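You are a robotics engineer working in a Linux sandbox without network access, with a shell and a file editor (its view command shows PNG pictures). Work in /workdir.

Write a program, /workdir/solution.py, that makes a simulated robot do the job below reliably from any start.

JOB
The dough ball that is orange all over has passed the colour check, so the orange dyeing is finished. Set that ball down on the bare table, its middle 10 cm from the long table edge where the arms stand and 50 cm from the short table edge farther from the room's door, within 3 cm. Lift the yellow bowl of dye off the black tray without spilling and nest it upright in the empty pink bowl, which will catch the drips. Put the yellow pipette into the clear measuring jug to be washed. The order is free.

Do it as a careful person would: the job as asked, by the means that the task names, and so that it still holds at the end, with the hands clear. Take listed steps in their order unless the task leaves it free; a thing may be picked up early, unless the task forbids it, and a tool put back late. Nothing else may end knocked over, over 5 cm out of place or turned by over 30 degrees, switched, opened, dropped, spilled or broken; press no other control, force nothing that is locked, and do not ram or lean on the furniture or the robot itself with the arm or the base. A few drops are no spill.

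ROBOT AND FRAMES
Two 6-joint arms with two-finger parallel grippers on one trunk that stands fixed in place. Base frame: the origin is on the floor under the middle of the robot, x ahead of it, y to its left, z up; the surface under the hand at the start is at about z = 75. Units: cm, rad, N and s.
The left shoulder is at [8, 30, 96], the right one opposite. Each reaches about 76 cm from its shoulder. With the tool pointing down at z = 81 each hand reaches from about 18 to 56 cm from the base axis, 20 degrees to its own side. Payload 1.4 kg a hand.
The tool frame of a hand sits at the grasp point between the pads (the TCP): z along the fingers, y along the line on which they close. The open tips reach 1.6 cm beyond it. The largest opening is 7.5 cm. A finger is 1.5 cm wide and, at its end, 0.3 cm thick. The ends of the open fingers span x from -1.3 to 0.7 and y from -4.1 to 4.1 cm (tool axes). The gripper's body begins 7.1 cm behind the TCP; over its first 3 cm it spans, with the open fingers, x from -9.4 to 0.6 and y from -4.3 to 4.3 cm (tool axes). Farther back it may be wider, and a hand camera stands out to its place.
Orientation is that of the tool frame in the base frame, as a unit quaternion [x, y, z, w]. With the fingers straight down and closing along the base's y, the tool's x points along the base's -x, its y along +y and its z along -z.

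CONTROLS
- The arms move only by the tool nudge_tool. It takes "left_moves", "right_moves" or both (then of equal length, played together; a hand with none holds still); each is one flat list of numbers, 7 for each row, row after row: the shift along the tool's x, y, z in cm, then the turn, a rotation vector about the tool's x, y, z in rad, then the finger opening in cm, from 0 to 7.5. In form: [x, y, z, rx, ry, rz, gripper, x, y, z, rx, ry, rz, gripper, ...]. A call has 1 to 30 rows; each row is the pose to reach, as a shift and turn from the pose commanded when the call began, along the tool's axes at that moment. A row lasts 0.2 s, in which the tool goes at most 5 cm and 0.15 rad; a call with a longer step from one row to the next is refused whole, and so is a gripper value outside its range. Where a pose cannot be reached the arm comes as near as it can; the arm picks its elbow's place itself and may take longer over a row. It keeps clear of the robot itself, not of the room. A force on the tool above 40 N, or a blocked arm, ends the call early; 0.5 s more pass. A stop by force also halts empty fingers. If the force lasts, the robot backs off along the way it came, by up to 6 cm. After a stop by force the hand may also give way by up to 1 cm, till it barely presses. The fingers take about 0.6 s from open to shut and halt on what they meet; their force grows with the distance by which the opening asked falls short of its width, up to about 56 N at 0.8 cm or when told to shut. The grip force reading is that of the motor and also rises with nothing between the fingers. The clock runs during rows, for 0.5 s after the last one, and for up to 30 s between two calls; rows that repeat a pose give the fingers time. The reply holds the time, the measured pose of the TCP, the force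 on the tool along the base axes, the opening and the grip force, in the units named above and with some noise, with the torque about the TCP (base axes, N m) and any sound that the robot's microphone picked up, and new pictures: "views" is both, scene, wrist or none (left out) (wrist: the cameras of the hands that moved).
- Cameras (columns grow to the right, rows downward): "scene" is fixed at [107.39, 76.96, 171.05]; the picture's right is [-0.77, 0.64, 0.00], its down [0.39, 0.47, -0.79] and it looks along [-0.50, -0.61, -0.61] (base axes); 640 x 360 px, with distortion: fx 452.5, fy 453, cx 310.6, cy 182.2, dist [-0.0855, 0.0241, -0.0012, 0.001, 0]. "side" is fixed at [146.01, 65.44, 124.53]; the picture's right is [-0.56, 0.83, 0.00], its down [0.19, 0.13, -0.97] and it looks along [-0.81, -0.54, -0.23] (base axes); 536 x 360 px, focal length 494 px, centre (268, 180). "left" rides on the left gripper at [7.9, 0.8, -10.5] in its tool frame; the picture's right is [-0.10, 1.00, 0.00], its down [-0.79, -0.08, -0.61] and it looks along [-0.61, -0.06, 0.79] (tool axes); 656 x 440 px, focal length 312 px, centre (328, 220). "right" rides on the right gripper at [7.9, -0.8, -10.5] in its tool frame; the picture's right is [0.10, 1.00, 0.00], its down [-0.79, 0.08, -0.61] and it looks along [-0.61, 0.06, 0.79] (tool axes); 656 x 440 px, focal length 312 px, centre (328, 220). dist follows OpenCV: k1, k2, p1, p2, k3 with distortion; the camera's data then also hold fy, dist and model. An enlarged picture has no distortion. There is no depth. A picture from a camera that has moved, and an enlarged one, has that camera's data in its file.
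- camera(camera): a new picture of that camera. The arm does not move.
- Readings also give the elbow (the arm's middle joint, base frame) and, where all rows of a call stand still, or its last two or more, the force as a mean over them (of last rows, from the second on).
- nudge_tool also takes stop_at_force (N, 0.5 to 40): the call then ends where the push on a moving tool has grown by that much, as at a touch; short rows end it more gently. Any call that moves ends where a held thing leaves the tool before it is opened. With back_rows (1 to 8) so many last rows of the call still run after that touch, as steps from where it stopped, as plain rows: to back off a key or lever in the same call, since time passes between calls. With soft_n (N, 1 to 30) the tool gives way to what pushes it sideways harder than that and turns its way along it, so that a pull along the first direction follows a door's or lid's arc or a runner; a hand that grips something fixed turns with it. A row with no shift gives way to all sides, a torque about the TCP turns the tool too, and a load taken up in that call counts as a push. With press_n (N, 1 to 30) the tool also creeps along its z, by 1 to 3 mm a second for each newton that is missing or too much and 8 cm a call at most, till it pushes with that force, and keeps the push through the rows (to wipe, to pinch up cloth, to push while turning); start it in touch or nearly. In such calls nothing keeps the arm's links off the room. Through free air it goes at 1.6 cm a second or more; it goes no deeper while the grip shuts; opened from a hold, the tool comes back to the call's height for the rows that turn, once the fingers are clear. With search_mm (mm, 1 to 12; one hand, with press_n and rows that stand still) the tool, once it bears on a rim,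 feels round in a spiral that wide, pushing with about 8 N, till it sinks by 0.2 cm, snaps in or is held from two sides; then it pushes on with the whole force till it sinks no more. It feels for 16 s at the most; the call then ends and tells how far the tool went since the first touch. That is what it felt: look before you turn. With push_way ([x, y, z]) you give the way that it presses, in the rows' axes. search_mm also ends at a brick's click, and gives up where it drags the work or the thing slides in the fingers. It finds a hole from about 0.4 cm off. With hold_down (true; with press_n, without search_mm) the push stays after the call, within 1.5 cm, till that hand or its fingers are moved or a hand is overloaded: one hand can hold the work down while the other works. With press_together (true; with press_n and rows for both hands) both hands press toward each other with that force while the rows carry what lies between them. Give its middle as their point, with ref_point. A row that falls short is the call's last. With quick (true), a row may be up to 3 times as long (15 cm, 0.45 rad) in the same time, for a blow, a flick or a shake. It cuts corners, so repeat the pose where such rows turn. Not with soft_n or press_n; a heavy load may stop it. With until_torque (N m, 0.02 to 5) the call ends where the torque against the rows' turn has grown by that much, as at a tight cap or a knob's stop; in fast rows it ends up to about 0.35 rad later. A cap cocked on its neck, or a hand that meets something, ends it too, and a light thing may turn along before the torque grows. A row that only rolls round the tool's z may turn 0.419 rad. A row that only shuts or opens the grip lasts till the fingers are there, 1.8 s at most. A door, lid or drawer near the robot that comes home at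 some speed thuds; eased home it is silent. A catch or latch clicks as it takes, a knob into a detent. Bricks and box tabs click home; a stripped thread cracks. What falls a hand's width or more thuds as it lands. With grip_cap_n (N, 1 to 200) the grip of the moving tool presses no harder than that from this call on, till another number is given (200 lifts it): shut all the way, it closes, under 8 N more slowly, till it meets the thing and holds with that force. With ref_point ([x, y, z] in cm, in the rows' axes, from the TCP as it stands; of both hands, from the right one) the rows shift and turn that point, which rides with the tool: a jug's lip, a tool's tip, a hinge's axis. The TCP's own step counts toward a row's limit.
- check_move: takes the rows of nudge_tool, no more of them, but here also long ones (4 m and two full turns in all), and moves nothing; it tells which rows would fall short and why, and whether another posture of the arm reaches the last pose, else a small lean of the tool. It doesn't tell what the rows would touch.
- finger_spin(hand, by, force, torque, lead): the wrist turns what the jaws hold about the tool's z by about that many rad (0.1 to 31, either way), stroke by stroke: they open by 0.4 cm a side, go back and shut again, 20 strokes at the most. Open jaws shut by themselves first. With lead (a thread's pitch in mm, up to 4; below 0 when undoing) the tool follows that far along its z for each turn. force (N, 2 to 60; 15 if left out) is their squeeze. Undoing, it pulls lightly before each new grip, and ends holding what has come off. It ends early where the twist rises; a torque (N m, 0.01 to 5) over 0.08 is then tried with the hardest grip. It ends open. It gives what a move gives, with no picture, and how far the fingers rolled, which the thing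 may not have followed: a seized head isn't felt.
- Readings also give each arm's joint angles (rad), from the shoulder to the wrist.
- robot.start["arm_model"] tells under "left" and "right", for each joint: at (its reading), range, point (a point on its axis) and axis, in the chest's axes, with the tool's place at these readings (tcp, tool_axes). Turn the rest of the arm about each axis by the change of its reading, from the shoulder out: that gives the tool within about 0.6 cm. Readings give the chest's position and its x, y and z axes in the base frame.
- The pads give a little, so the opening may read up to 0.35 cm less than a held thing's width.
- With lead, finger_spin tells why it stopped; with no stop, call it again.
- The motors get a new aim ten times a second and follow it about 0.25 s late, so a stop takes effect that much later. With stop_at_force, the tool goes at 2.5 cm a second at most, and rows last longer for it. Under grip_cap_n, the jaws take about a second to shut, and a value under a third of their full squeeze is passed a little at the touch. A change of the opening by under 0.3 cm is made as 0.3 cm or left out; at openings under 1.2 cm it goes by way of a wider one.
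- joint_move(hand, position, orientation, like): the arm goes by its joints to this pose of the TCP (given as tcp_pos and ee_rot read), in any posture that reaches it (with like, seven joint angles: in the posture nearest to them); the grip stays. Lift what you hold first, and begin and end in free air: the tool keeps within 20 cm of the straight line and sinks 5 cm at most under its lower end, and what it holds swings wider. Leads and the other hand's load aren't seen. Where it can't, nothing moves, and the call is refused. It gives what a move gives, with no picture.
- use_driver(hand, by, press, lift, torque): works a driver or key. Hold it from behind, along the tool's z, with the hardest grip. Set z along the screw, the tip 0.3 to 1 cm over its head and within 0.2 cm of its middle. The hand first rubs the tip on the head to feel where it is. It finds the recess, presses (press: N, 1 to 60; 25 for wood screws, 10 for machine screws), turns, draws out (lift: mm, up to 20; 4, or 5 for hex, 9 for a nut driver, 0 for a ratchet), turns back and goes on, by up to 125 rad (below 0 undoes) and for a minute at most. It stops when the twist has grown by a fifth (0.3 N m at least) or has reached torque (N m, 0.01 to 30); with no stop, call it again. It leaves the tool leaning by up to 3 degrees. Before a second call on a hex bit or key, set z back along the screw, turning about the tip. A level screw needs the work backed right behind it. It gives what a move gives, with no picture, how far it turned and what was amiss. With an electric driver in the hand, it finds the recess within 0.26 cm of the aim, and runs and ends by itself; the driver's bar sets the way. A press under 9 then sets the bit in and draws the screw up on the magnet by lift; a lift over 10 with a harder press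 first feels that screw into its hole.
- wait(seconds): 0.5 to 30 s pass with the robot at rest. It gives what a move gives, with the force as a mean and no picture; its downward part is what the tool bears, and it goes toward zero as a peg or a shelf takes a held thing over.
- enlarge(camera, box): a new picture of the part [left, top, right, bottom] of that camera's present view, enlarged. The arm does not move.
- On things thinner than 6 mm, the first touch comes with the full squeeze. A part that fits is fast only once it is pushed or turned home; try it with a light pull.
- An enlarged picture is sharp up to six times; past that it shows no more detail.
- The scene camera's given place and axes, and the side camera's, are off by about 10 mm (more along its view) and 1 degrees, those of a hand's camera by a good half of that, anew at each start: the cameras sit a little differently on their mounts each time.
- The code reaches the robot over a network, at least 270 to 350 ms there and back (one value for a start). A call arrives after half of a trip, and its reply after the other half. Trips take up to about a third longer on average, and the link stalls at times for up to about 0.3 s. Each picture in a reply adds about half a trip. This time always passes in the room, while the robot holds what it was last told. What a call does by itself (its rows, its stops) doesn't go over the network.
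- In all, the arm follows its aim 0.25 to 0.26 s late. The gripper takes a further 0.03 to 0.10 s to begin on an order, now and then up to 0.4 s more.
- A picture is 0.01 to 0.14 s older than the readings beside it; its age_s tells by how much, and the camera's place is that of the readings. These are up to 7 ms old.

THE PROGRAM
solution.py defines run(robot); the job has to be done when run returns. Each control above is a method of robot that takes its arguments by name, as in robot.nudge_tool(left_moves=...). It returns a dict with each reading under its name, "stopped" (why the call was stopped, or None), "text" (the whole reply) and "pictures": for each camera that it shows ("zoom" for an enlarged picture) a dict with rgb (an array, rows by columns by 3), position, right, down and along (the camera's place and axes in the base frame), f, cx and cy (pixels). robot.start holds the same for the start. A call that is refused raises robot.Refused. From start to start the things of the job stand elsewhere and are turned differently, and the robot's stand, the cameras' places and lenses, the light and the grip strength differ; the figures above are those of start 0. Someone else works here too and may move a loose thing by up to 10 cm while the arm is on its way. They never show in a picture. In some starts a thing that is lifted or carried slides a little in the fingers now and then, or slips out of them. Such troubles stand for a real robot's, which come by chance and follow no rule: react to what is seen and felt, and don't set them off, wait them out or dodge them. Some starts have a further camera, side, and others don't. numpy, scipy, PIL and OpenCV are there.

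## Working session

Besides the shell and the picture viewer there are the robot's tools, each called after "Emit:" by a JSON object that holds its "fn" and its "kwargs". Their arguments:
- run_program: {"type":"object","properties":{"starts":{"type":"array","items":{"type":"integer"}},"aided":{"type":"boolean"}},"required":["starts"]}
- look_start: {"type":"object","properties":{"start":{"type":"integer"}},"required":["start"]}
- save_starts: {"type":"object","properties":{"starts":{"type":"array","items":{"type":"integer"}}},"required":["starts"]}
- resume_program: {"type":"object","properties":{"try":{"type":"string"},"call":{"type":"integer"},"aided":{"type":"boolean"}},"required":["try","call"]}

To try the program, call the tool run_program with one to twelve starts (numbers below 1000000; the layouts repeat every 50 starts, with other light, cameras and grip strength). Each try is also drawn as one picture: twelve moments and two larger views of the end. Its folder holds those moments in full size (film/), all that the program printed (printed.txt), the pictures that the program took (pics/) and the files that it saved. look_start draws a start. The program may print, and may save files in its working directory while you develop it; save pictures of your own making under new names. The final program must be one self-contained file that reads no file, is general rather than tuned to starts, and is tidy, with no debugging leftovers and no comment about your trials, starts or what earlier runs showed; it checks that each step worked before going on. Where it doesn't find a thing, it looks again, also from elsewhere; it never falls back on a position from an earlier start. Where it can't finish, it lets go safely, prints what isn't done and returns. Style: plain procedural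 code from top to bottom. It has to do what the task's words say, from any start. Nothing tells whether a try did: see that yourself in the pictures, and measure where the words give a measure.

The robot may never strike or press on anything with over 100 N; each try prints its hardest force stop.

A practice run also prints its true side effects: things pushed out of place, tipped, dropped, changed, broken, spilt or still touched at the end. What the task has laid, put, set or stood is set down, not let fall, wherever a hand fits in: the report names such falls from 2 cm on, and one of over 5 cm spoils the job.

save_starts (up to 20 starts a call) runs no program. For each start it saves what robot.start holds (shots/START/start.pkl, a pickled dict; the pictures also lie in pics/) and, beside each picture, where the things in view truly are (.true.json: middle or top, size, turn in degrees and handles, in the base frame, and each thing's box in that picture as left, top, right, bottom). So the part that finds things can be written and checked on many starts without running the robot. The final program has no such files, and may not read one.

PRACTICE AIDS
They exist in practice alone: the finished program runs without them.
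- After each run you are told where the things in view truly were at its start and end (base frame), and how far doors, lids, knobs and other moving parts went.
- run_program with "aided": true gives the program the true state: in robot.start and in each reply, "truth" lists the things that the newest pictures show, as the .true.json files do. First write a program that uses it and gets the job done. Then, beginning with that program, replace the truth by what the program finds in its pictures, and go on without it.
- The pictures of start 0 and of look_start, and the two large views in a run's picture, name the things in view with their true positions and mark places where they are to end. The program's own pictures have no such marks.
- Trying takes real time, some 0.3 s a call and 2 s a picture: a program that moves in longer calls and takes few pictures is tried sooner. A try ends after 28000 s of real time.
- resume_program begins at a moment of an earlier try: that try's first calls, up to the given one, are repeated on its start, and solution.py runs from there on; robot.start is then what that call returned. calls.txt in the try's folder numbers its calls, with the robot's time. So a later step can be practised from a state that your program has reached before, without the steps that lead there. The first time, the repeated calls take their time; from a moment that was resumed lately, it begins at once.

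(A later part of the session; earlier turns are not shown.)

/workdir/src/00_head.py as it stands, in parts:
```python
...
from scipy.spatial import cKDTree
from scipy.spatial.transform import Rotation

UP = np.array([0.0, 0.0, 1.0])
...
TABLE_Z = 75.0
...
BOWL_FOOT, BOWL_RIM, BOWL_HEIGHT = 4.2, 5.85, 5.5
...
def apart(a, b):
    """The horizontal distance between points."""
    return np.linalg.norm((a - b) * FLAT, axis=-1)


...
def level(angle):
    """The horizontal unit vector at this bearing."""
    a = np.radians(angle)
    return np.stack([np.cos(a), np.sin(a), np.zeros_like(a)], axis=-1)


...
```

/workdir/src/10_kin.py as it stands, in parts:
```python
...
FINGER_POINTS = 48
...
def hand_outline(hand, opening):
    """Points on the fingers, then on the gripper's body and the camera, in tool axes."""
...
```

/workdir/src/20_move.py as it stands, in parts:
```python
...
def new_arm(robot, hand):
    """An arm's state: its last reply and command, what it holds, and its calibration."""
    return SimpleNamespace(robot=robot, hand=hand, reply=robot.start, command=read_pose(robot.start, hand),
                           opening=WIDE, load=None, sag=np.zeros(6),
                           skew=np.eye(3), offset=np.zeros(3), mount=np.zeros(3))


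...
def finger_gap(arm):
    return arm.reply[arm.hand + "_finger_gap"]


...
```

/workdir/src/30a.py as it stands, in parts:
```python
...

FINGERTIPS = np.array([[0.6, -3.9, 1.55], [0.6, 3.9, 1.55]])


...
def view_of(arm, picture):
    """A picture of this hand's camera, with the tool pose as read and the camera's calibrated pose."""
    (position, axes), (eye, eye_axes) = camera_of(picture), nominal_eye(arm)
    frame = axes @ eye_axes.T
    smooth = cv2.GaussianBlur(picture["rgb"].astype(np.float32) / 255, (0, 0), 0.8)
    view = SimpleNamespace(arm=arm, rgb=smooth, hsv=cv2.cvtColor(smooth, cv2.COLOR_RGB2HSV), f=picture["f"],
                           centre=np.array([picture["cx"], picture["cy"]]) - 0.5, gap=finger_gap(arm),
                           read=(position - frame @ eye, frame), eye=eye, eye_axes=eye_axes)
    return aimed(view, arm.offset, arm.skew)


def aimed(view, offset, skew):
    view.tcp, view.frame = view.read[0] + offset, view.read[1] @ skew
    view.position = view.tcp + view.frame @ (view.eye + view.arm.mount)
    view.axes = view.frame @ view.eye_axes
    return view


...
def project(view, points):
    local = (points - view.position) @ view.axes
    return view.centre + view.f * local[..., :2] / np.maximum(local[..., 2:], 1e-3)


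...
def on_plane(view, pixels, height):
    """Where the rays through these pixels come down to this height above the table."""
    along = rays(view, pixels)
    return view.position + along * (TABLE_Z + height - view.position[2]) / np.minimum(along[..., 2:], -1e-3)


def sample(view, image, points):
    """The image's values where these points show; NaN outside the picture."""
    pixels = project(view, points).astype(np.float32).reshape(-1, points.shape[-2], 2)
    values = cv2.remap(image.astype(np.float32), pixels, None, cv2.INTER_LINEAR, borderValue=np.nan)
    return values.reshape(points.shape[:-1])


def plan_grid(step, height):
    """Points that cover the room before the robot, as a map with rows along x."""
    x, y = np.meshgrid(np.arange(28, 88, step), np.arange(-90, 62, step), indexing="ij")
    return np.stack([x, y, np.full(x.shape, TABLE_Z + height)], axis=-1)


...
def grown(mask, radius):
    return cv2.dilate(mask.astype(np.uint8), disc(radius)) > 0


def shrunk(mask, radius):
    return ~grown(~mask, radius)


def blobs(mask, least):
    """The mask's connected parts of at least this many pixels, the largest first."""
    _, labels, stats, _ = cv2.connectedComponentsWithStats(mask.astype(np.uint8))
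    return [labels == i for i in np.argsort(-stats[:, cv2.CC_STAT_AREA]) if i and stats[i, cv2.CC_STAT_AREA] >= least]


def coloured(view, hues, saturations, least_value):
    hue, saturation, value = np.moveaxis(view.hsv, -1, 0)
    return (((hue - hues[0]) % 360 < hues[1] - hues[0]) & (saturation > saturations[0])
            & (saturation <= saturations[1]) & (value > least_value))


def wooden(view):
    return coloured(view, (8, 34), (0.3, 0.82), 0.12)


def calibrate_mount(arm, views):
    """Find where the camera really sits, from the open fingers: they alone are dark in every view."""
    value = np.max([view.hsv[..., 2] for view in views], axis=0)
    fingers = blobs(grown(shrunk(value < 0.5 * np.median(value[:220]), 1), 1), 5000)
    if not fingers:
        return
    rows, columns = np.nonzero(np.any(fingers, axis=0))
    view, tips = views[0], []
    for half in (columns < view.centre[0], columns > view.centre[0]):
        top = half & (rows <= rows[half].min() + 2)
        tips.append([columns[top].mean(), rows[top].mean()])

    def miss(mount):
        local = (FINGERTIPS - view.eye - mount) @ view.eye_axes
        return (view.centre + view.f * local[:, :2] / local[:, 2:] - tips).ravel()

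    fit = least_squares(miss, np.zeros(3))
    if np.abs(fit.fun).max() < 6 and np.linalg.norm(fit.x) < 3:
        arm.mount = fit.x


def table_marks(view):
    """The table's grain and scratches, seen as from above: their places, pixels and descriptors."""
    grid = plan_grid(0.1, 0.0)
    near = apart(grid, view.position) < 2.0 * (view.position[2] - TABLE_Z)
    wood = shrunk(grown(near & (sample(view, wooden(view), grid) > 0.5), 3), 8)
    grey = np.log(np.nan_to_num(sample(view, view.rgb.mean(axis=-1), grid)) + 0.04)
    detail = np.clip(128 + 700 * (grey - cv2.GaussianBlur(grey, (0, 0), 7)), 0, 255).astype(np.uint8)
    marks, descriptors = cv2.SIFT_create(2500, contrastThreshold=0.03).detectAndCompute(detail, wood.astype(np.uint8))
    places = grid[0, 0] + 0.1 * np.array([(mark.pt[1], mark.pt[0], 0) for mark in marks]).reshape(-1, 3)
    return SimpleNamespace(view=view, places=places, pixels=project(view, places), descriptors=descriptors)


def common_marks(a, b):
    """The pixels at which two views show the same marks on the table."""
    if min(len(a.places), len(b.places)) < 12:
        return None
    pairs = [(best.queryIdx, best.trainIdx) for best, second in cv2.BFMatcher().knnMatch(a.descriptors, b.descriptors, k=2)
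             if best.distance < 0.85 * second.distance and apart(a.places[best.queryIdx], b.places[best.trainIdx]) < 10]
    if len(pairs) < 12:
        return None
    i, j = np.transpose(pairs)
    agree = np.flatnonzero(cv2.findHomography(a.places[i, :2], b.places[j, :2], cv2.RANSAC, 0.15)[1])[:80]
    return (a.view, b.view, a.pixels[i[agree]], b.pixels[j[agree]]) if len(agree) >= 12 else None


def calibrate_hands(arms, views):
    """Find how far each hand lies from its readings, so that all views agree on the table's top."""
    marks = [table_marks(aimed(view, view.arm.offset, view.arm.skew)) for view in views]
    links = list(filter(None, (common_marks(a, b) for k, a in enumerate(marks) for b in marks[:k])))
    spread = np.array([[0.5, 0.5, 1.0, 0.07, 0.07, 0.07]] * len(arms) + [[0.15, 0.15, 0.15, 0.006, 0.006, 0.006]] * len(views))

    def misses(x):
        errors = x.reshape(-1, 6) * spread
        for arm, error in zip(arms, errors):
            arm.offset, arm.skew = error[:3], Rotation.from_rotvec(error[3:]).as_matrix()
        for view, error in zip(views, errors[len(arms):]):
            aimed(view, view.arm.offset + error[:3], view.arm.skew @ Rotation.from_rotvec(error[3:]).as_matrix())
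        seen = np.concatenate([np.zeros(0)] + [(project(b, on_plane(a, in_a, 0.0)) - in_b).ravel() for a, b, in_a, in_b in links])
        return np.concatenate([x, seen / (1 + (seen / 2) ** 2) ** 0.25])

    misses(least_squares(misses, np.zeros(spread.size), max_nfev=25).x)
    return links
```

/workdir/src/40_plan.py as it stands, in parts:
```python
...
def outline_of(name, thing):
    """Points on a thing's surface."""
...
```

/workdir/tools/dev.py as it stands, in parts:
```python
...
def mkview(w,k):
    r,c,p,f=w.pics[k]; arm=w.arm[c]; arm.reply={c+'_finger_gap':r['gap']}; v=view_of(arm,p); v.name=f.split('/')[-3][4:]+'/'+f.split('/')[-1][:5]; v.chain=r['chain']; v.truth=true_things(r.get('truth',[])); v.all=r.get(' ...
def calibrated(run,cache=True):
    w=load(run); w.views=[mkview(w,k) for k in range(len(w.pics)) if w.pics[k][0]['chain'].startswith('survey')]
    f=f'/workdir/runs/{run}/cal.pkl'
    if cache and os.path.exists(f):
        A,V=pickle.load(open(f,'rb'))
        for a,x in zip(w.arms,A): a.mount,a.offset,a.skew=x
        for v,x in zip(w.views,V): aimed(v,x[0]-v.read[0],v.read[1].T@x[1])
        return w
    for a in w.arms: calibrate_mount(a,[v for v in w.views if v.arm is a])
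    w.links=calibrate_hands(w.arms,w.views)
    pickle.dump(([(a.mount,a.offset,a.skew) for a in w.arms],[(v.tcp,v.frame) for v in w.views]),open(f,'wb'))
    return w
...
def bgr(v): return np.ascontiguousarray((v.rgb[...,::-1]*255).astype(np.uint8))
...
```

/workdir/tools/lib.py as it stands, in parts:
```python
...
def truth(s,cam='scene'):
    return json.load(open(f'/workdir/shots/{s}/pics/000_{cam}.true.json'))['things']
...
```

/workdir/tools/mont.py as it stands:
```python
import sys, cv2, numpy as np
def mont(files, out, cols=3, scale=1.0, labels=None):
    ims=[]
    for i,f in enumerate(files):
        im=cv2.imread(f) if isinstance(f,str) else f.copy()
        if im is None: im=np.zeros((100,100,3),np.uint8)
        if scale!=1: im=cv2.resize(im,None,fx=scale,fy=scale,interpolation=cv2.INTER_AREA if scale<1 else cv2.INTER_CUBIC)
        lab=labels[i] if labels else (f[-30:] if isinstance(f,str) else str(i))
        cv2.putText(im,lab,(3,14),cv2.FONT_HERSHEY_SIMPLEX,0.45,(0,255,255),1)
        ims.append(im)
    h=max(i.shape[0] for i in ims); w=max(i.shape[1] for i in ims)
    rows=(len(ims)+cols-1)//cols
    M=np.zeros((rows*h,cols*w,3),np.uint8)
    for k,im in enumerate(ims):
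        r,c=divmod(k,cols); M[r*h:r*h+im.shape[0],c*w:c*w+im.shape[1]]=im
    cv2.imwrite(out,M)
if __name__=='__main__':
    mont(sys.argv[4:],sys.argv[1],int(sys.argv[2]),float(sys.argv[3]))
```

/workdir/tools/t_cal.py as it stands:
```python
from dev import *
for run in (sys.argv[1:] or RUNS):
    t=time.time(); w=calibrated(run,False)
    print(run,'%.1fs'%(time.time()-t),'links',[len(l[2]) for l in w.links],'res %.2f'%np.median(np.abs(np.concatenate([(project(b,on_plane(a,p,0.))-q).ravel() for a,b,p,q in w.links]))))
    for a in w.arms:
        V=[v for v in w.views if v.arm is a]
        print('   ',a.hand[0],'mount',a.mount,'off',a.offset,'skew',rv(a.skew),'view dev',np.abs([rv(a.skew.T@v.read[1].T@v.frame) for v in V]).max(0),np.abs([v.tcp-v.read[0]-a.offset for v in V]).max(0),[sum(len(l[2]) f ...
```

View /tmp/m.png

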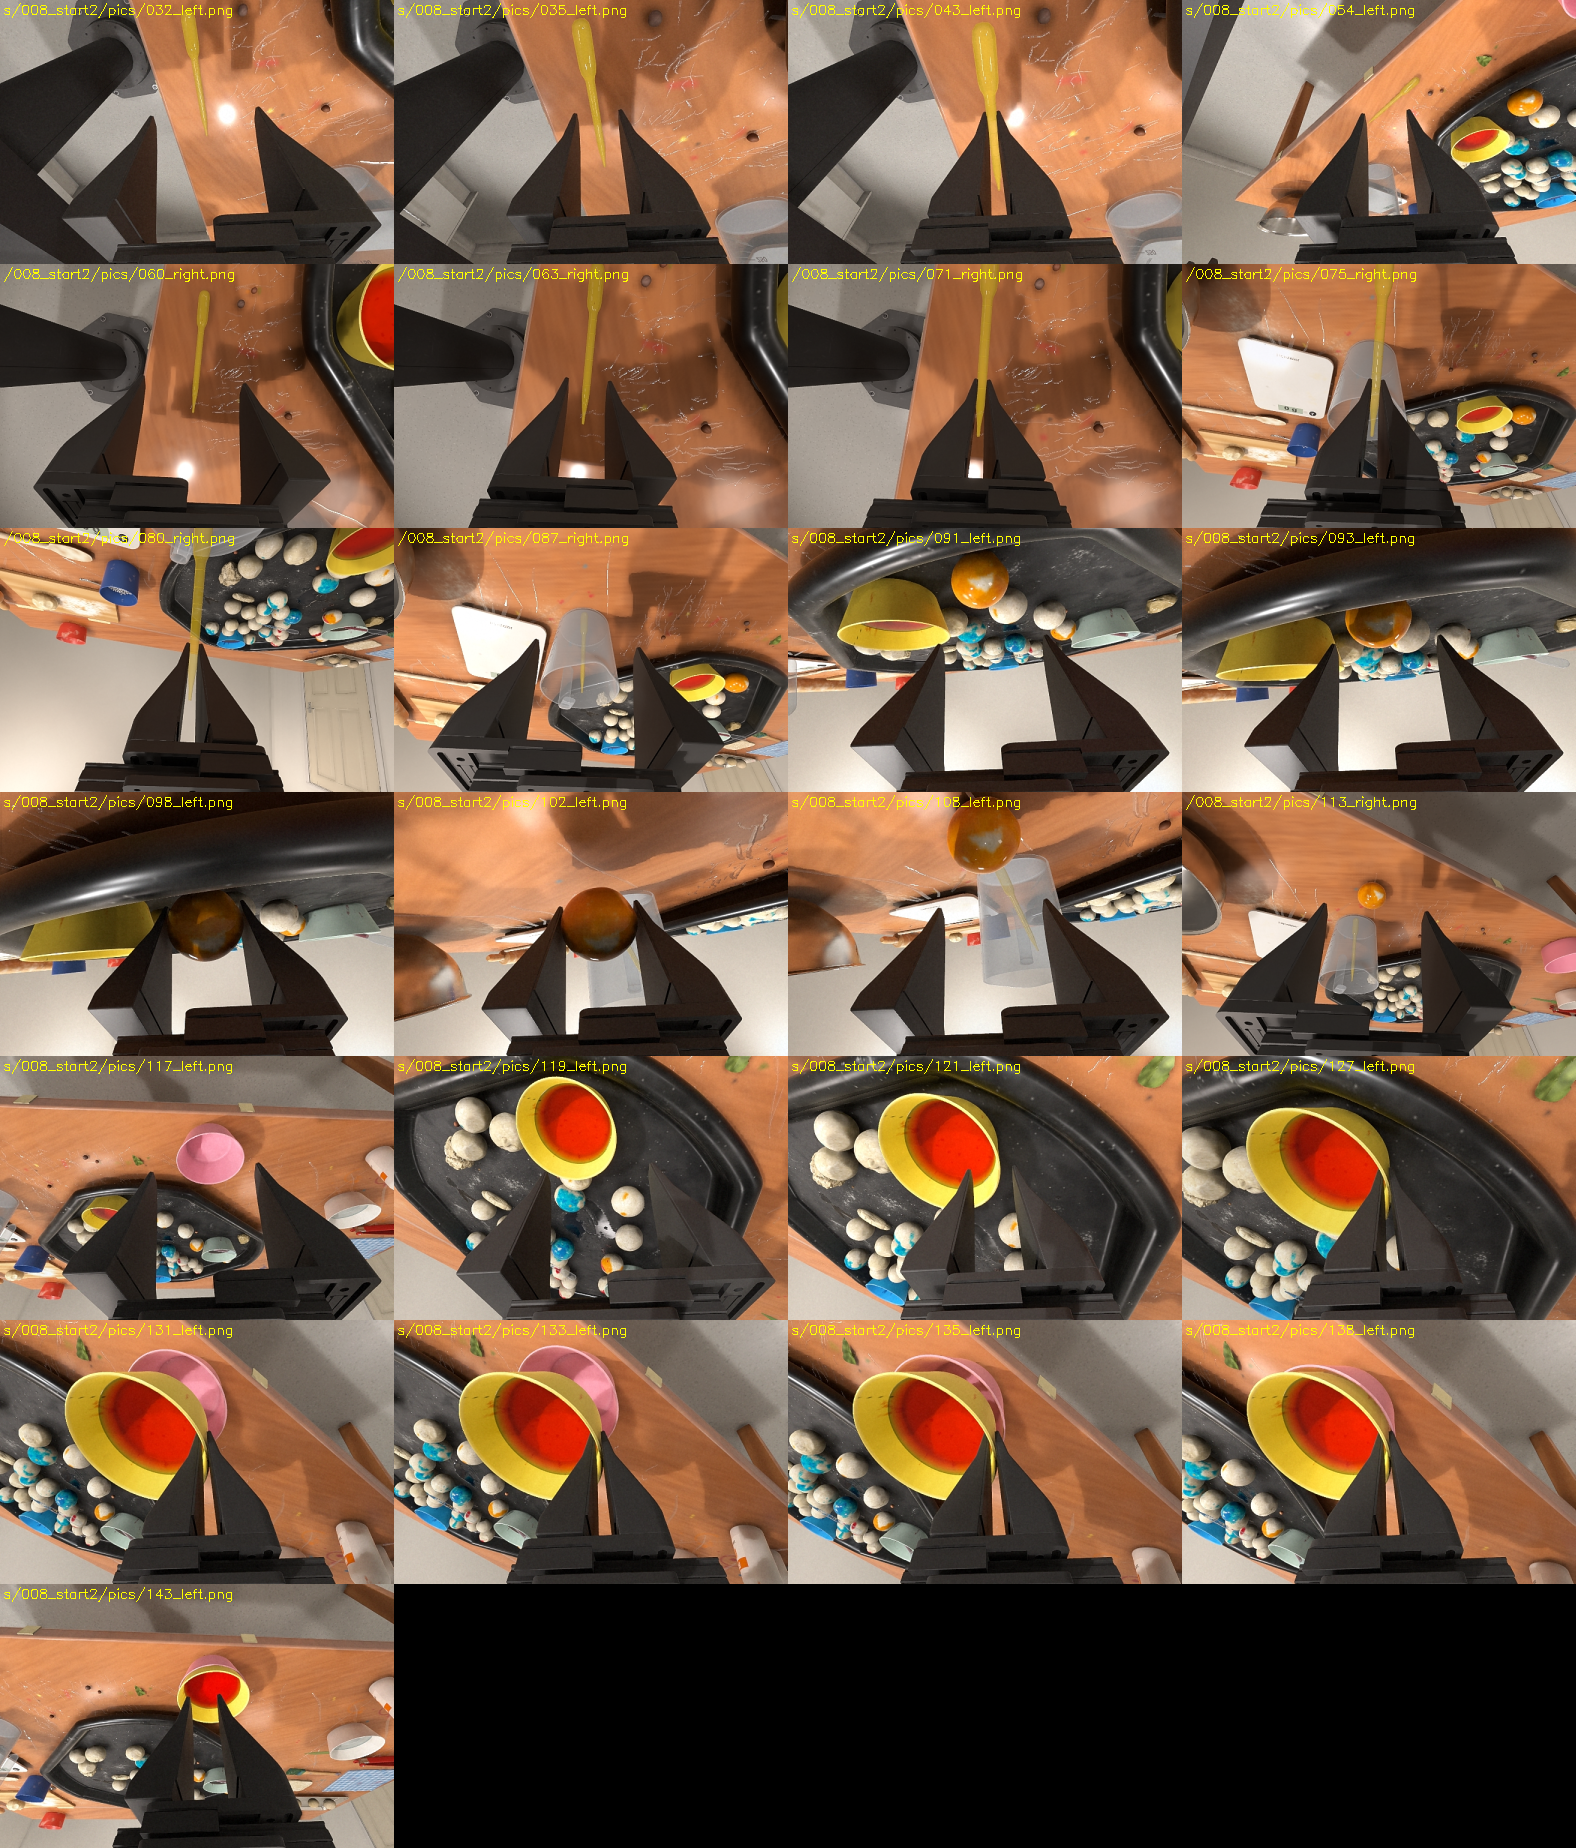

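```bash
cd /workdir && python3 - <<'EOF'
import re
s=open('src/30a.py').read()
s=s.replace('''    smooth = cv2.GaussianBlur(picture["rgb"].astype(np.float32) / 255, (0, 0), 0.8)
    view = SimpleNamespace(arm=arm, rgb=smooth, hsv=cv2.cvtColor(smooth, cv2.COLOR_RGB2HSV), f=picture["f"],
                           centre=np.array([picture["cx"], picture["cy"]]) - 0.5, gap=finger_gap(arm),
                           read=(position - frame @ eye, frame), eye=eye, eye_axes=eye_axes)
    return aimed(view, arm.offset, arm.skew)
''','''    view = SimpleNamespace(arm=arm, rgb=cv2.GaussianBlur(picture["rgb"].astype(np.float32) / 255, (0, 0), 0.8),
                           f=picture["f"], centre=np.array([picture["cx"], picture["cy"]]) - 0.5, gap=finger_gap(arm),
                           read=(position - frame @ eye, frame), eye=eye, eye_axes=eye_axes)
    return developed(view)


def developed(view):
    """Apply the arm's calibration to a view: its pose, its colours and the part that the hand hides."""
    aimed(view, view.arm.offset, view.arm.skew)
    view.hsv = cv2.cvtColor(view.rgb * view.arm.balance.astype(np.float32), cv2.COLOR_RGB2HSV)
    outline = project(view, view.tcp + hand_outline(view.arm.hand, view.gap)[:FINGER_POINTS + 22] @ view.frame.T)
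    fingers = outline[:FINGER_POINTS].reshape(-1, 2, 3, 2)
    hand = np.any([filled(view, part) for part in (fingers[:, 0], fingers[:, 1], outline[FINGER_POINTS:])], axis=0)
    view.hidden = grown(hand, 5) | grown(grown(hand, 16) & coloured(view, (0, 361), (-1, 0.5), 0) & (view.hsv[..., 2] < 0.3), 1)
    return view
''')
s=s.replace('''def blobs(mask''','''def filled(view, pixels):
    """The mask of these pixels' convex hull."""
    hull = cv2.convexHull(np.round(np.clip(pixels, -5000, 5000)).reshape(-1, 2).astype(np.int32))
    return cv2.fillConvexPoly(np.zeros(view.rgb.shape[:2], np.uint8), hull, 1) > 0


def blobs(mask''')
s=s.replace('''def calibrate_mount(''','''def calibrate_colours(arm, views):
    """Balance the camera's colours so that the table's wood looks the same in every light."""
    wood = np.vstack([view.rgb[wooden(view) & (view.rgb[..., 0] < 0.95)] for view in views])
    if len(wood) > 10000:
        arm.balance = WOOD / np.median(wood / wood[:, 1:2], axis=0)


def calibrate_mount(''')
s=s.replace('''FINGERTIPS = np.array([[0.6, -3.9, 1.55], [0.6, 3.9, 1.55]])''','''FINGERTIPS = np.array([[0.6, -3.9, 1.55], [0.6, 3.9, 1.55]])
WOOD = np.array([1.58, 1.0, 0.65])''')
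a=s.index('def table_marks'); b=s.index('def calibrate_hands')
s=s[:a]+'''def table_marks(view):
    """The table's grain and scratches, seen as from above: their places, pixels and descriptors."""
    grid = plan_grid(0.1, 0.0)
    near = apart(grid, view.position) < 2.0 * (view.position[2] - TABLE_Z)
    wood = shrunk(grown(near & (sample(view, wooden(view), grid) > 0.5), 3), 5).astype(np.float32)
    grey = wood * np.log(np.nan_to_num(sample(view, view.rgb[..., 1], grid)) + 0.04)
    detail = wood * (grey - cv2.GaussianBlur(grey, (0, 0), 7) / (cv2.GaussianBlur(wood, (0, 0), 7) + 1e-4))
    detail = np.clip(128 + 35 * detail / np.sqrt(cv2.GaussianBlur(detail ** 2, (0, 0), 12) + 1e-4), 0, 255).astype(np.uint8)
    sift = cv2.SIFT_create(2500, contrastThreshold=0.03)
    upright = {mark.pt: cv2.KeyPoint(*mark.pt, max(mark.size, 5), 0)
               for mark in sift.detect(detail, shrunk(wood > 0, 4).astype(np.uint8))}
    marks, descriptors = sift.compute(detail, list(upright.values()))
    places = grid[0, 0] + 0.1 * np.array([(mark.pt[1], mark.pt[0], 0) for mark in marks]).reshape(-1, 3)
    return SimpleNamespace(view=view, places=places, pixels=project(view, places), descriptors=descriptors)


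def common_marks(a, b, reach):
    """The pixels at which two views show the same marks on the table, if these seem no farther apart than reach."""
    if min(len(a.places), len(b.places)) < 15:
        return None
    near = (cdist(a.places, b.places) < reach).astype(np.uint8)
    pairs = [(two[0].queryIdx, two[0].trainIdx) for two in cv2.BFMatcher().knnMatch(a.descriptors, b.descriptors, 2, near)
             if len(two) == 2 and two[0].distance < min(0.85 * two[1].distance, 330)]
    if len(pairs) < 15:
        return None
    i, j = np.transpose(pairs)
    agree = np.flatnonzero(cv2.findHomography(a.places[i, :2], b.places[j, :2], cv2.RANSAC, 0.15)[1])
    agree = agree[::len(agree) // 120 + 1]
    return (a.view, b.view, a.pixels[i[agree]], b.pixels[j[agree]]) if len(agree) >= 15 else None


'''+s[b:]
s=s.replace('def calibrate_hands(arms, views):','def calibrate_hands(arms, views, reach):').replace('common_marks(a, b) for k','common_marks(a, b, reach) for k')
s=s.replace('marks = [table_marks(aimed(view, view.arm.offset, view.arm.skew)) for view in views]','marks = [table_marks(view) for view in views]')
open('src/30a.py','w').write(s)
s=open('src/00_head.py').read().replace('from scipy.spatial.transform','from scipy.spatial.distance import cdist\nfrom scipy.spatial.transform'); open('src/00_head.py','w').write(s)
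s=open('src/20_move.py').read().replace('mount=np.zeros(3))','mount=np.zeros(3), balance=np.ones(3))'); open('src/20_move.py','w').write(s)
s=open('tools/dev.py').read()
s=s.replace("for a,x in zip(w.arms,A): a.mount,a.offset,a.skew=x\n        for v,x in zip(w.views,V): aimed(v,","for a,x in zip(w.arms,A): a.mount,a.offset,a.skew,a.balance=x\n        for v,x in zip(w.views,V): aimed(developed(v),")
s=s.replace("    for a in w.arms: calibrate_mount(a,[v for v in w.views if v.arm is a])\n    w.links=calibrate_hands(w.arms,w.views)","    for a in w.arms: calibrate_mount(a,[v for v in w.views if v.arm is a]); calibrate_colours(a,[v for v in w.views if v.arm is a])\n    for v in w.views: developed(v)\n    for reach in (10,1.5): w.links=calibrate_hands(w.arms,w.views,reach)")
s=s.replace("(a.mount,a.offset,a.skew) for","(a.mount,a.offset,a.skew,a.balance) for")
open('tools/dev.py','w').write(s)
s=open('tools/t_cal.py').read().replace("'mount',a.mount,","'bal',a.balance,'mount',a.mount,").replace("'links',[len(l[2]) for l in w.links],","'links',len(w.links),"); open('tools/t_cal.py','w').write(s)
EOF
cat > src/30b.py <<'EOF'
# ---------------------------------------------------------------- finding things

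DIRECTIONS = level(np.arange(0, 360, 2.0))[:, :2]


def ball_coloured(view):
    return coloured(view, (22, 43), (0.8, 1.1), 0.08)


def dye_coloured(view):
    return coloured(view, (-5, 20), (0.85, 1.1), 0.25)


def yellow_coloured(view):
    return coloured(view, (37, 62), (0.45, 1.1), 0.12)


def pink_coloured(view):
    return coloured(view, (-50, 7), (0.14, 0.7), 0.25)


def border_of(blob, hidden):
    """The blob's outer edge, where neither the picture's frame nor something nearer cuts it off."""
    edge = np.vstack(cv2.findContours(blob.astype(np.uint8), cv2.RETR_EXTERNAL, cv2.CHAIN_APPROX_NONE)[0])[:, 0]
    inner = np.pad(~hidden[1:-1, 1:-1], 1)
    edge = edge[shrunk(inner, 2)[edge[:, 1], edge[:, 0]]]
    return edge[::len(edge) // 200 + 1].astype(float)


def fit_round(view, name, border, guess, spread):
    """Shift and tilt a round thing, by about the spread, till its silhouette lies on the border."""
    shape = outline_of(name, new_thing(np.zeros(3)))

    def outline(x):
        return guess + x[:3] * spread[:3] + Rotation.from_rotvec([*(x[3:] * spread[3:]), 0]).apply(shape)

    def beyond(x):
        return border @ DIRECTIONS.T - (project(view, outline(x)) @ DIRECTIONS.T).max(axis=0) + 0.5

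    def misses(x, slack):
        miss = beyond(x).max(axis=1) / slack
        return np.concatenate([x, 4 * np.sign(miss) * np.sqrt(np.log1p(miss ** 2) / len(miss))])

    x = np.zeros(5)
    for slack in (6.0, 2.5, 1.0):
        x = least_squares(misses, x + 0.01, args=(slack,), diff_step=None, max_nfev=20).x
    off = beyond(x)
    close = np.abs(off.max(axis=1)) < max(2.0, 0.2 * view.f / np.linalg.norm(guess - view.position))
    thing = new_thing(guess + x[:3] * spread[:3])
    thing.axis = Rotation.from_rotvec([*(x[3:] * spread[3:]), 0]).apply(UP)
    thing.silhouette = filled(view, project(view, outline(x)))
    thing.cover = len(set(off[close].argmax(axis=1) // 10)) / 18
    return thing


def find_round(view, name, mask, hidden, height, spread=(8.0, 8.0, 0.4, 0.01, 0.01)):
    """The ball or bowl that fills a silhouette of its size best with its colours, at about this height."""
    mask, found = shrunk(grown(grown(shrunk(mask, 1), 1) & ~hidden, 2), 2), []
    for blob in blobs(mask, 120)[:4]:
        rows, columns = np.nonzero(blob)
        rise = 0.0 if name == "ball" else BOWL_HEIGHT / 2
        guess = on_plane(view, np.array([columns.mean(), rows.mean()]), height + rise) - rise * UP
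        guess_shape = filled(view, project(view, outline_of(name, new_thing(guess))))
        parts = [part for part in blobs(mask, 40) if np.mean(guess_shape[part]) > 0.5]
        border = border_of(np.any([blob] + parts, axis=0), hidden)
        if len(border) < 25 or apart(guess, view.position) > 70:
            continue
        thing = fit_round(view, name, border, guess, np.array(spread))
        shown = thing.silhouette & ~hidden
        thing.fill = np.sum(mask & shown) / (np.sum(shown) + 1)
        thing.score = thing.cover * thing.fill
        found.append(thing)
    return max(found, key=lambda thing: thing.score, default=None)


def new_thing(middle, heading=0.0):
    return SimpleNamespace(middle=middle, heading=heading)
EOF
cd tools && python3 t_cal.py
```

```text
007_start0 10.2s links 31 res 0.36
    l bal [1.1  1.   0.98] mount [ 0.11 -0.44  0.23] off [0.03 0.91 1.  ] skew [-0.83  1.33  1.17] view dev [0.47 0.17 0.2 ] [0.32 0.19 0.05] [406, 411, 601, 254]
    r bal [1.06 1.   1.  ] mount [-0.21 -0.3   0.18] off [-0.03 -0.91  1.1 ] skew [-2.31  4.22  1.13] view dev [0.77 0.2  0.38] [0.29 0.58 0.32] [178, 326, 372, 410, 304]
007_start6 9.6s links 30 res 0.31
    l bal [1.07 1.   0.98] mount [ 0.4   0.04 -0.44] off [-0.11  0.38  0.78] skew [-1.73 -0.35  0.68] view dev [0.44 0.15 0.23] [0.07 0.25 0.06] [381, 341, 693, 323]
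    r bal [1.02 1.   1.02] mount [ 0.75  0.3  -0.6 ] off [ 0.11 -0.38  0.63] skew [ 2.09  2.38 -0.56] view dev [0.24 0.15 0.33] [0.18 0.45 0.23] [428, 543, 464, 583, 476]
008_start11 9.0s links 27 res 0.38
    l bal [0.98 1.   1.06] mount [ 0.31 -0.47  0.43] off [ 0.17 -0.28  0.01] skew [0.21 0.53 0.55] view dev [0.55 0.24 0.21] [0.1  0.15 0.05] [270, 355, 378, 117]
    r bal [1.   1.   1.06] mount [ 0.64  0.4  -0.54] off [-0.17  0.28 -0.03] skew [-0.44 -3.11  3.16] view dev [0.82 0.45 0.25] [0.12 0.43 0.13] [200, 361, 370, 275, 172]
008_start18 8.9s links 28 res 0.33
    l bal [0.97 1.   0.99] mount [-0.11  0.17  0.22] off [-0.07 -0.08  0.46] skew [-2.1  -3.2  -2.67] view dev [0.24 0.08 0.12] [0.08 0.38 0.11] [249, 319, 590, 216]
    r bal [1.04 1.   1.02] mount [ 0.28 -0.07  0.68] off [0.07 0.08 0.24] skew [1.05 0.75 1.66] view dev [0.48 0.27 0.25] [0.12 0.28 0.19] [382, 436, 381, 488, 403]
008_start2 8.6s links 29 res 0.32
    l bal [1.01 1.   1.02] mount [-0.07 -0.49  0.46] off [-0.04  0.26  0.21] skew [0.67 1.38 4.08] view dev [0.61 0.25 0.23] [0.06 0.18 0.07] [368, 384, 437, 223]
    r bal [0.99 1.   1.04] mount [0.25 0.28 0.15] off [ 0.04 -0.26  0.4 ] skew [-0.68  0.27 -1.27] view dev [0.36 0.24 0.2 ] [0.07 0.12 0.04] [253, 434, 407, 396, 256]
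008_start25 8.9s links 33 res 0.29
    l bal [1.01 1.   1.02] mount [-0.08  0.37  0.86] off [-0.05  0.31  0.42] skew [0.28 0.15 4.34] view dev [0.23 0.02 0.13] [0.13 0.18 0.09] [374, 351, 501, 409]
    r bal [1.03 1.   1.04] mount [0.25 0.49 0.09] off [ 0.05 -0.31  0.63] skew [0.33 1.7  2.48] view dev [0.52 0.27 0.23] [0.09 0.23 0.23] [275, 480, 435, 485, 506]
008_start27 9.2s links 28 res 0.33
    l bal [1.01 1.   0.99] mount [ 0.46 -0.28  0.23] off [0.02 0.88 0.94] skew [0.57 1.93 3.33] view dev [0.49 0.14 0.19] [0.15 0.2  0.14] [395, 393, 426, 214]
    r bal [1.08 1.   0.98] mount [0.46 0.01 0.13] off [-0.02 -0.88  1.2 ] skew [2.95 3.32 4.51] view dev [0.53 0.4  0.27] [0.14 0.49 0.26] [244, 450, 462, 528, 332]
008_start30 9.1s links 32 res 0.29
    l bal [1.07 1.   0.95] mount [-0.16 -0.02  0.34] off [-0.06  0.58  0.53] skew [-1.46  3.68  0.06] view dev [0.54 0.17 0.23] [0.13 0.62 0.12] [416, 389, 596, 416]
    r bal [1.06 1.   0.97] mount [-1.56  0.47  0.74] off [ 0.06 -0.58  0.72] skew [-0.29  0.12  1.16] view dev [0.63 0.31 0.35] [0.15 0.16 0.04] [324, 490, 587, 660, 416]
008_start5 9.3s links 27 res 0.32
    l bal [1.04 1.   1.04] mount [-0.41 -0.15  0.66] off [ 0.16 -0.07  0.42] skew [-2.76 -2.18  1.19] view dev [0.45 0.2  0.13] [0.05 0.32 0.16] [165, 289, 408, 156]
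    r bal [1.03 1.   1.07] mount [ 0.54 -0.38 -0.77] off [-0.16  0.07  0.52] skew [-0.7   1.45  5.34] view dev [0.55 0.34 0.26] [0.21 0.44 0.21] [289, 414, 331, 424, 410]
008_start9 8.9s links 27 res 0.30
    l bal [1.05 1.   0.98] mount [-0.5  -0.21 -0.13] off [-0.16 -0.7  -0.12] skew [ 0.03 -4.99 -4.52] view dev [0.19 0.45 0.08] [0.39 0.3  0.2 ] [310, 431, 469, 71]
    r bal [1.05 1.   0.98] mount [ 1.01 -0.01 -0.17] off [ 0.16  0.7  -0.33] skew [ 0.52 -2.06  0.51] view dev [0.61 0.27 0.27] [0.28 0.3  0.15] [228, 442, 357, 412, 280]
```

```bash
cd /workdir/tools && cat > t_round.py <<'EOF'
from dev import *
def allviews(w): return w.views+[mkview(w,k) for k in range(len(w.views),len(w.pics))]
def finds(v,free=False):
    T=v.truth; out={}
    sp=(8,8,4. if free else .4,.01,.01)
    hy=T['yellow'].middle[2]-75 if 'yellow' in T else .3
    y=find_round(v,'yellow',yellow_coloured(v)|dye_coloured(v),v.hidden,hy,sp); out['yellow']=y
    hid=v.hidden|grown(y.silhouette,2) if y and y.score>0.3 else v.hidden
    out['pink']=find_round(v,'pink',pink_coloured(v),hid,0.,sp)
    out['ball']=find_round(v,'ball',ball_coloured(v),hid,T['ball'].middle[2]-75 if 'ball' in T else 2.6)
    return out
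if __name__=='__main__':
  ims=[];labs=[]
  for run in sys.argv[1:]:
    w=calibrated(run)
    for v in allviews(w):
        t=time.time(); F=finds(v,True); im=bgr(v); line=''
        im[v.hidden]=im[v.hidden]//2+[60,0,0]
        for n,f in F.items():
            if f is None: continue
            e=f.middle-v.truth[n].middle if n in v.truth else None
            if f.score>0.15 or e is not None and np.linalg.norm(e)<2: line+=' %s c%.2f f%.2f %s'%(n[0],f.cover,f.fill,np.round(e,1) if e is not None else '??')
            cv2.drawContours(im,cv2.findContours(f.silhouette.astype(np.uint8),0,1)[0],-1,(0,255,0) if f.score>0.3 else (255,0,255),1)
        print(v.name,v.chain.split('>')[-2][:9],line); ims.append(im); labs.append(v.name)
  mont(ims[:36],'/tmp/m.png',5,0.55,labs)
EOF
python3 t_round.py 007_start0
```

```text
start0/005_l survey  y c0.56 f0.69 [0.4 0.6 0.6] p c0.89 f0.98 [0.1 1.  0.8] b c0.44 f0.65 [-5.  62.  -0.2]
start0/007_l survey  y c0.56 f0.74 [0.7 0.3 0.4] p c0.72 f0.98 [0.6 0.8 0.1] b c0.50 f0.62 [ 1.   0.7 -0.2]
start0/010_l survey  y c0.89 f0.95 [0.  0.6 1. ] b c0.72 f0.63 [ 0.9  0.7 -0. ]
start0/012_l survey  y c1.00 f0.74 [-0.   1.1  1.2] p c0.50 f0.99 [0.4 1.  0.6] b c0.89 f0.70 [ 0.9  0.7 -0.1]
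start0/016_r survey 
start0/019_r survey  y c0.44 f0.75 [ 7.8  9.3 -5.5] b c0.89 f0.82 [ 1.   0.4 -0.1]
start0/021_r survey  y c0.72 f0.61 [-1.8 -1.7  2.1] b c0.94 f0.76 [ 0.9  0.  -0.1]
start0/024_r survey  y c0.83 f0.83 [ 1.8  0.2 -0. ] p c1.00 f0.96 [0.4 0.1 0.6]
start0/026_r survey  y c0.56 f0.86 [ 5.7  4.8 -3.4]
start0/032_l close_in  y c0.39 f0.84 [ 0.8 -0.4  0.5]
start0/034_l close_in 
start0/041_l take_pipe 
start0/051_l look_at  y c0.44 f0.83 [ 2.   0.5 -0.8] p c0.33 f0.98 [ 0.8  0.9 -0.3] b c0.72 f0.66 [ 0.6  0.4 -0. ]
start0/058_r close_in  y c0.39 f0.79 [ 1.9  0.4 -0.8] p c0.33 f0.98 [0.4 1.7 0.7]
start0/060_r close_in 
start0/067_r take_pipe  y c0.28 f0.73 [ 3.1  1.5 -1.6] p c0.17 f0.95 [0.1 1.7 1. ]
start0/071_r look_at  y c0.72 f0.88 [-0.6 -1.8  1.9] b c0.72 f0.83 [1.2 1.2 0. ]
start0/075_r wash_pipe  b c0.22 f0.89 [ 7.1 -8.2  0.1]
start0/079_r wash_pipe  y c0.22 f0.93 [ 6.8  9.3 -0.7]
start0/082_r wash_pipe  y c0.22 f0.92 [ 7.   9.6 -0.8]
start0/086_r look_at  y c0.61 f0.96 [ 3.   6.  -2.7] b c0.61 f0.83 [ 0.7  1.2 -0. ]
start0/090_l close_in  y c0.33 f0.69 [ 8.7 -2.7 -0.9] b c0.50 f0.67 [ 1.8  1.3 -0.1]
start0/092_l close_in  y c0.33 f0.91 [4.3 0.2 1.5] b c0.56 f0.67 [5.  1.  0.2]
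start0/097_l move_ball 
start0/101_l move_ball  b c0.61 f0.95 [ 1.6 -2.   1.1]
start0/109_l move_ball  b c0.67 f0.81 [-0.1  0.2  1.7]
start0/114_r look_at  p c0.28 f0.90 [0.3 0.2 1.1] b c0.83 f0.78 [ 0.7 -0.4  0. ]
start0/117_l look_at  p c1.00 f0.97 [0.4 0.7 0.7]
start0/121_l close_in  y c0.72 f0.88 [-0.   1.2  2.3]
start0/124_l close_in  y c0.72 f0.90 [-0.2  1.2  2.1]
start0/131_l move_bowl  y c0.44 f0.88 [ 3.1 -1.2 -2.9]
start0/134_l move_bowl  y c0.72 f0.90 [0.1 1.2 1.1] p c0.44 f0.96 [0.4 1.2 1. ]
start0/138_l move_bowl  y c0.72 f0.92 [0.2 1.4 1.2] p c0.39 f0.95 [0.5 1.2 1. ]
start0/140_l move_bowl  y c0.72 f0.92 [0.1 1.4 1.2] p c0.17 f0.19 [ 0.5  1.  -0.1]
start0/142_l move_bowl  y c0.72 f0.91 [0.4 1.2 0.9] p c0.17 f0.35 [ 0.5  0.9 -0.1]
start0/150_l look_at  y c0.39 f0.88 [1.3 0.8 0.1] p c0.39 f0.56 [-0.9  1.   2.9]
```

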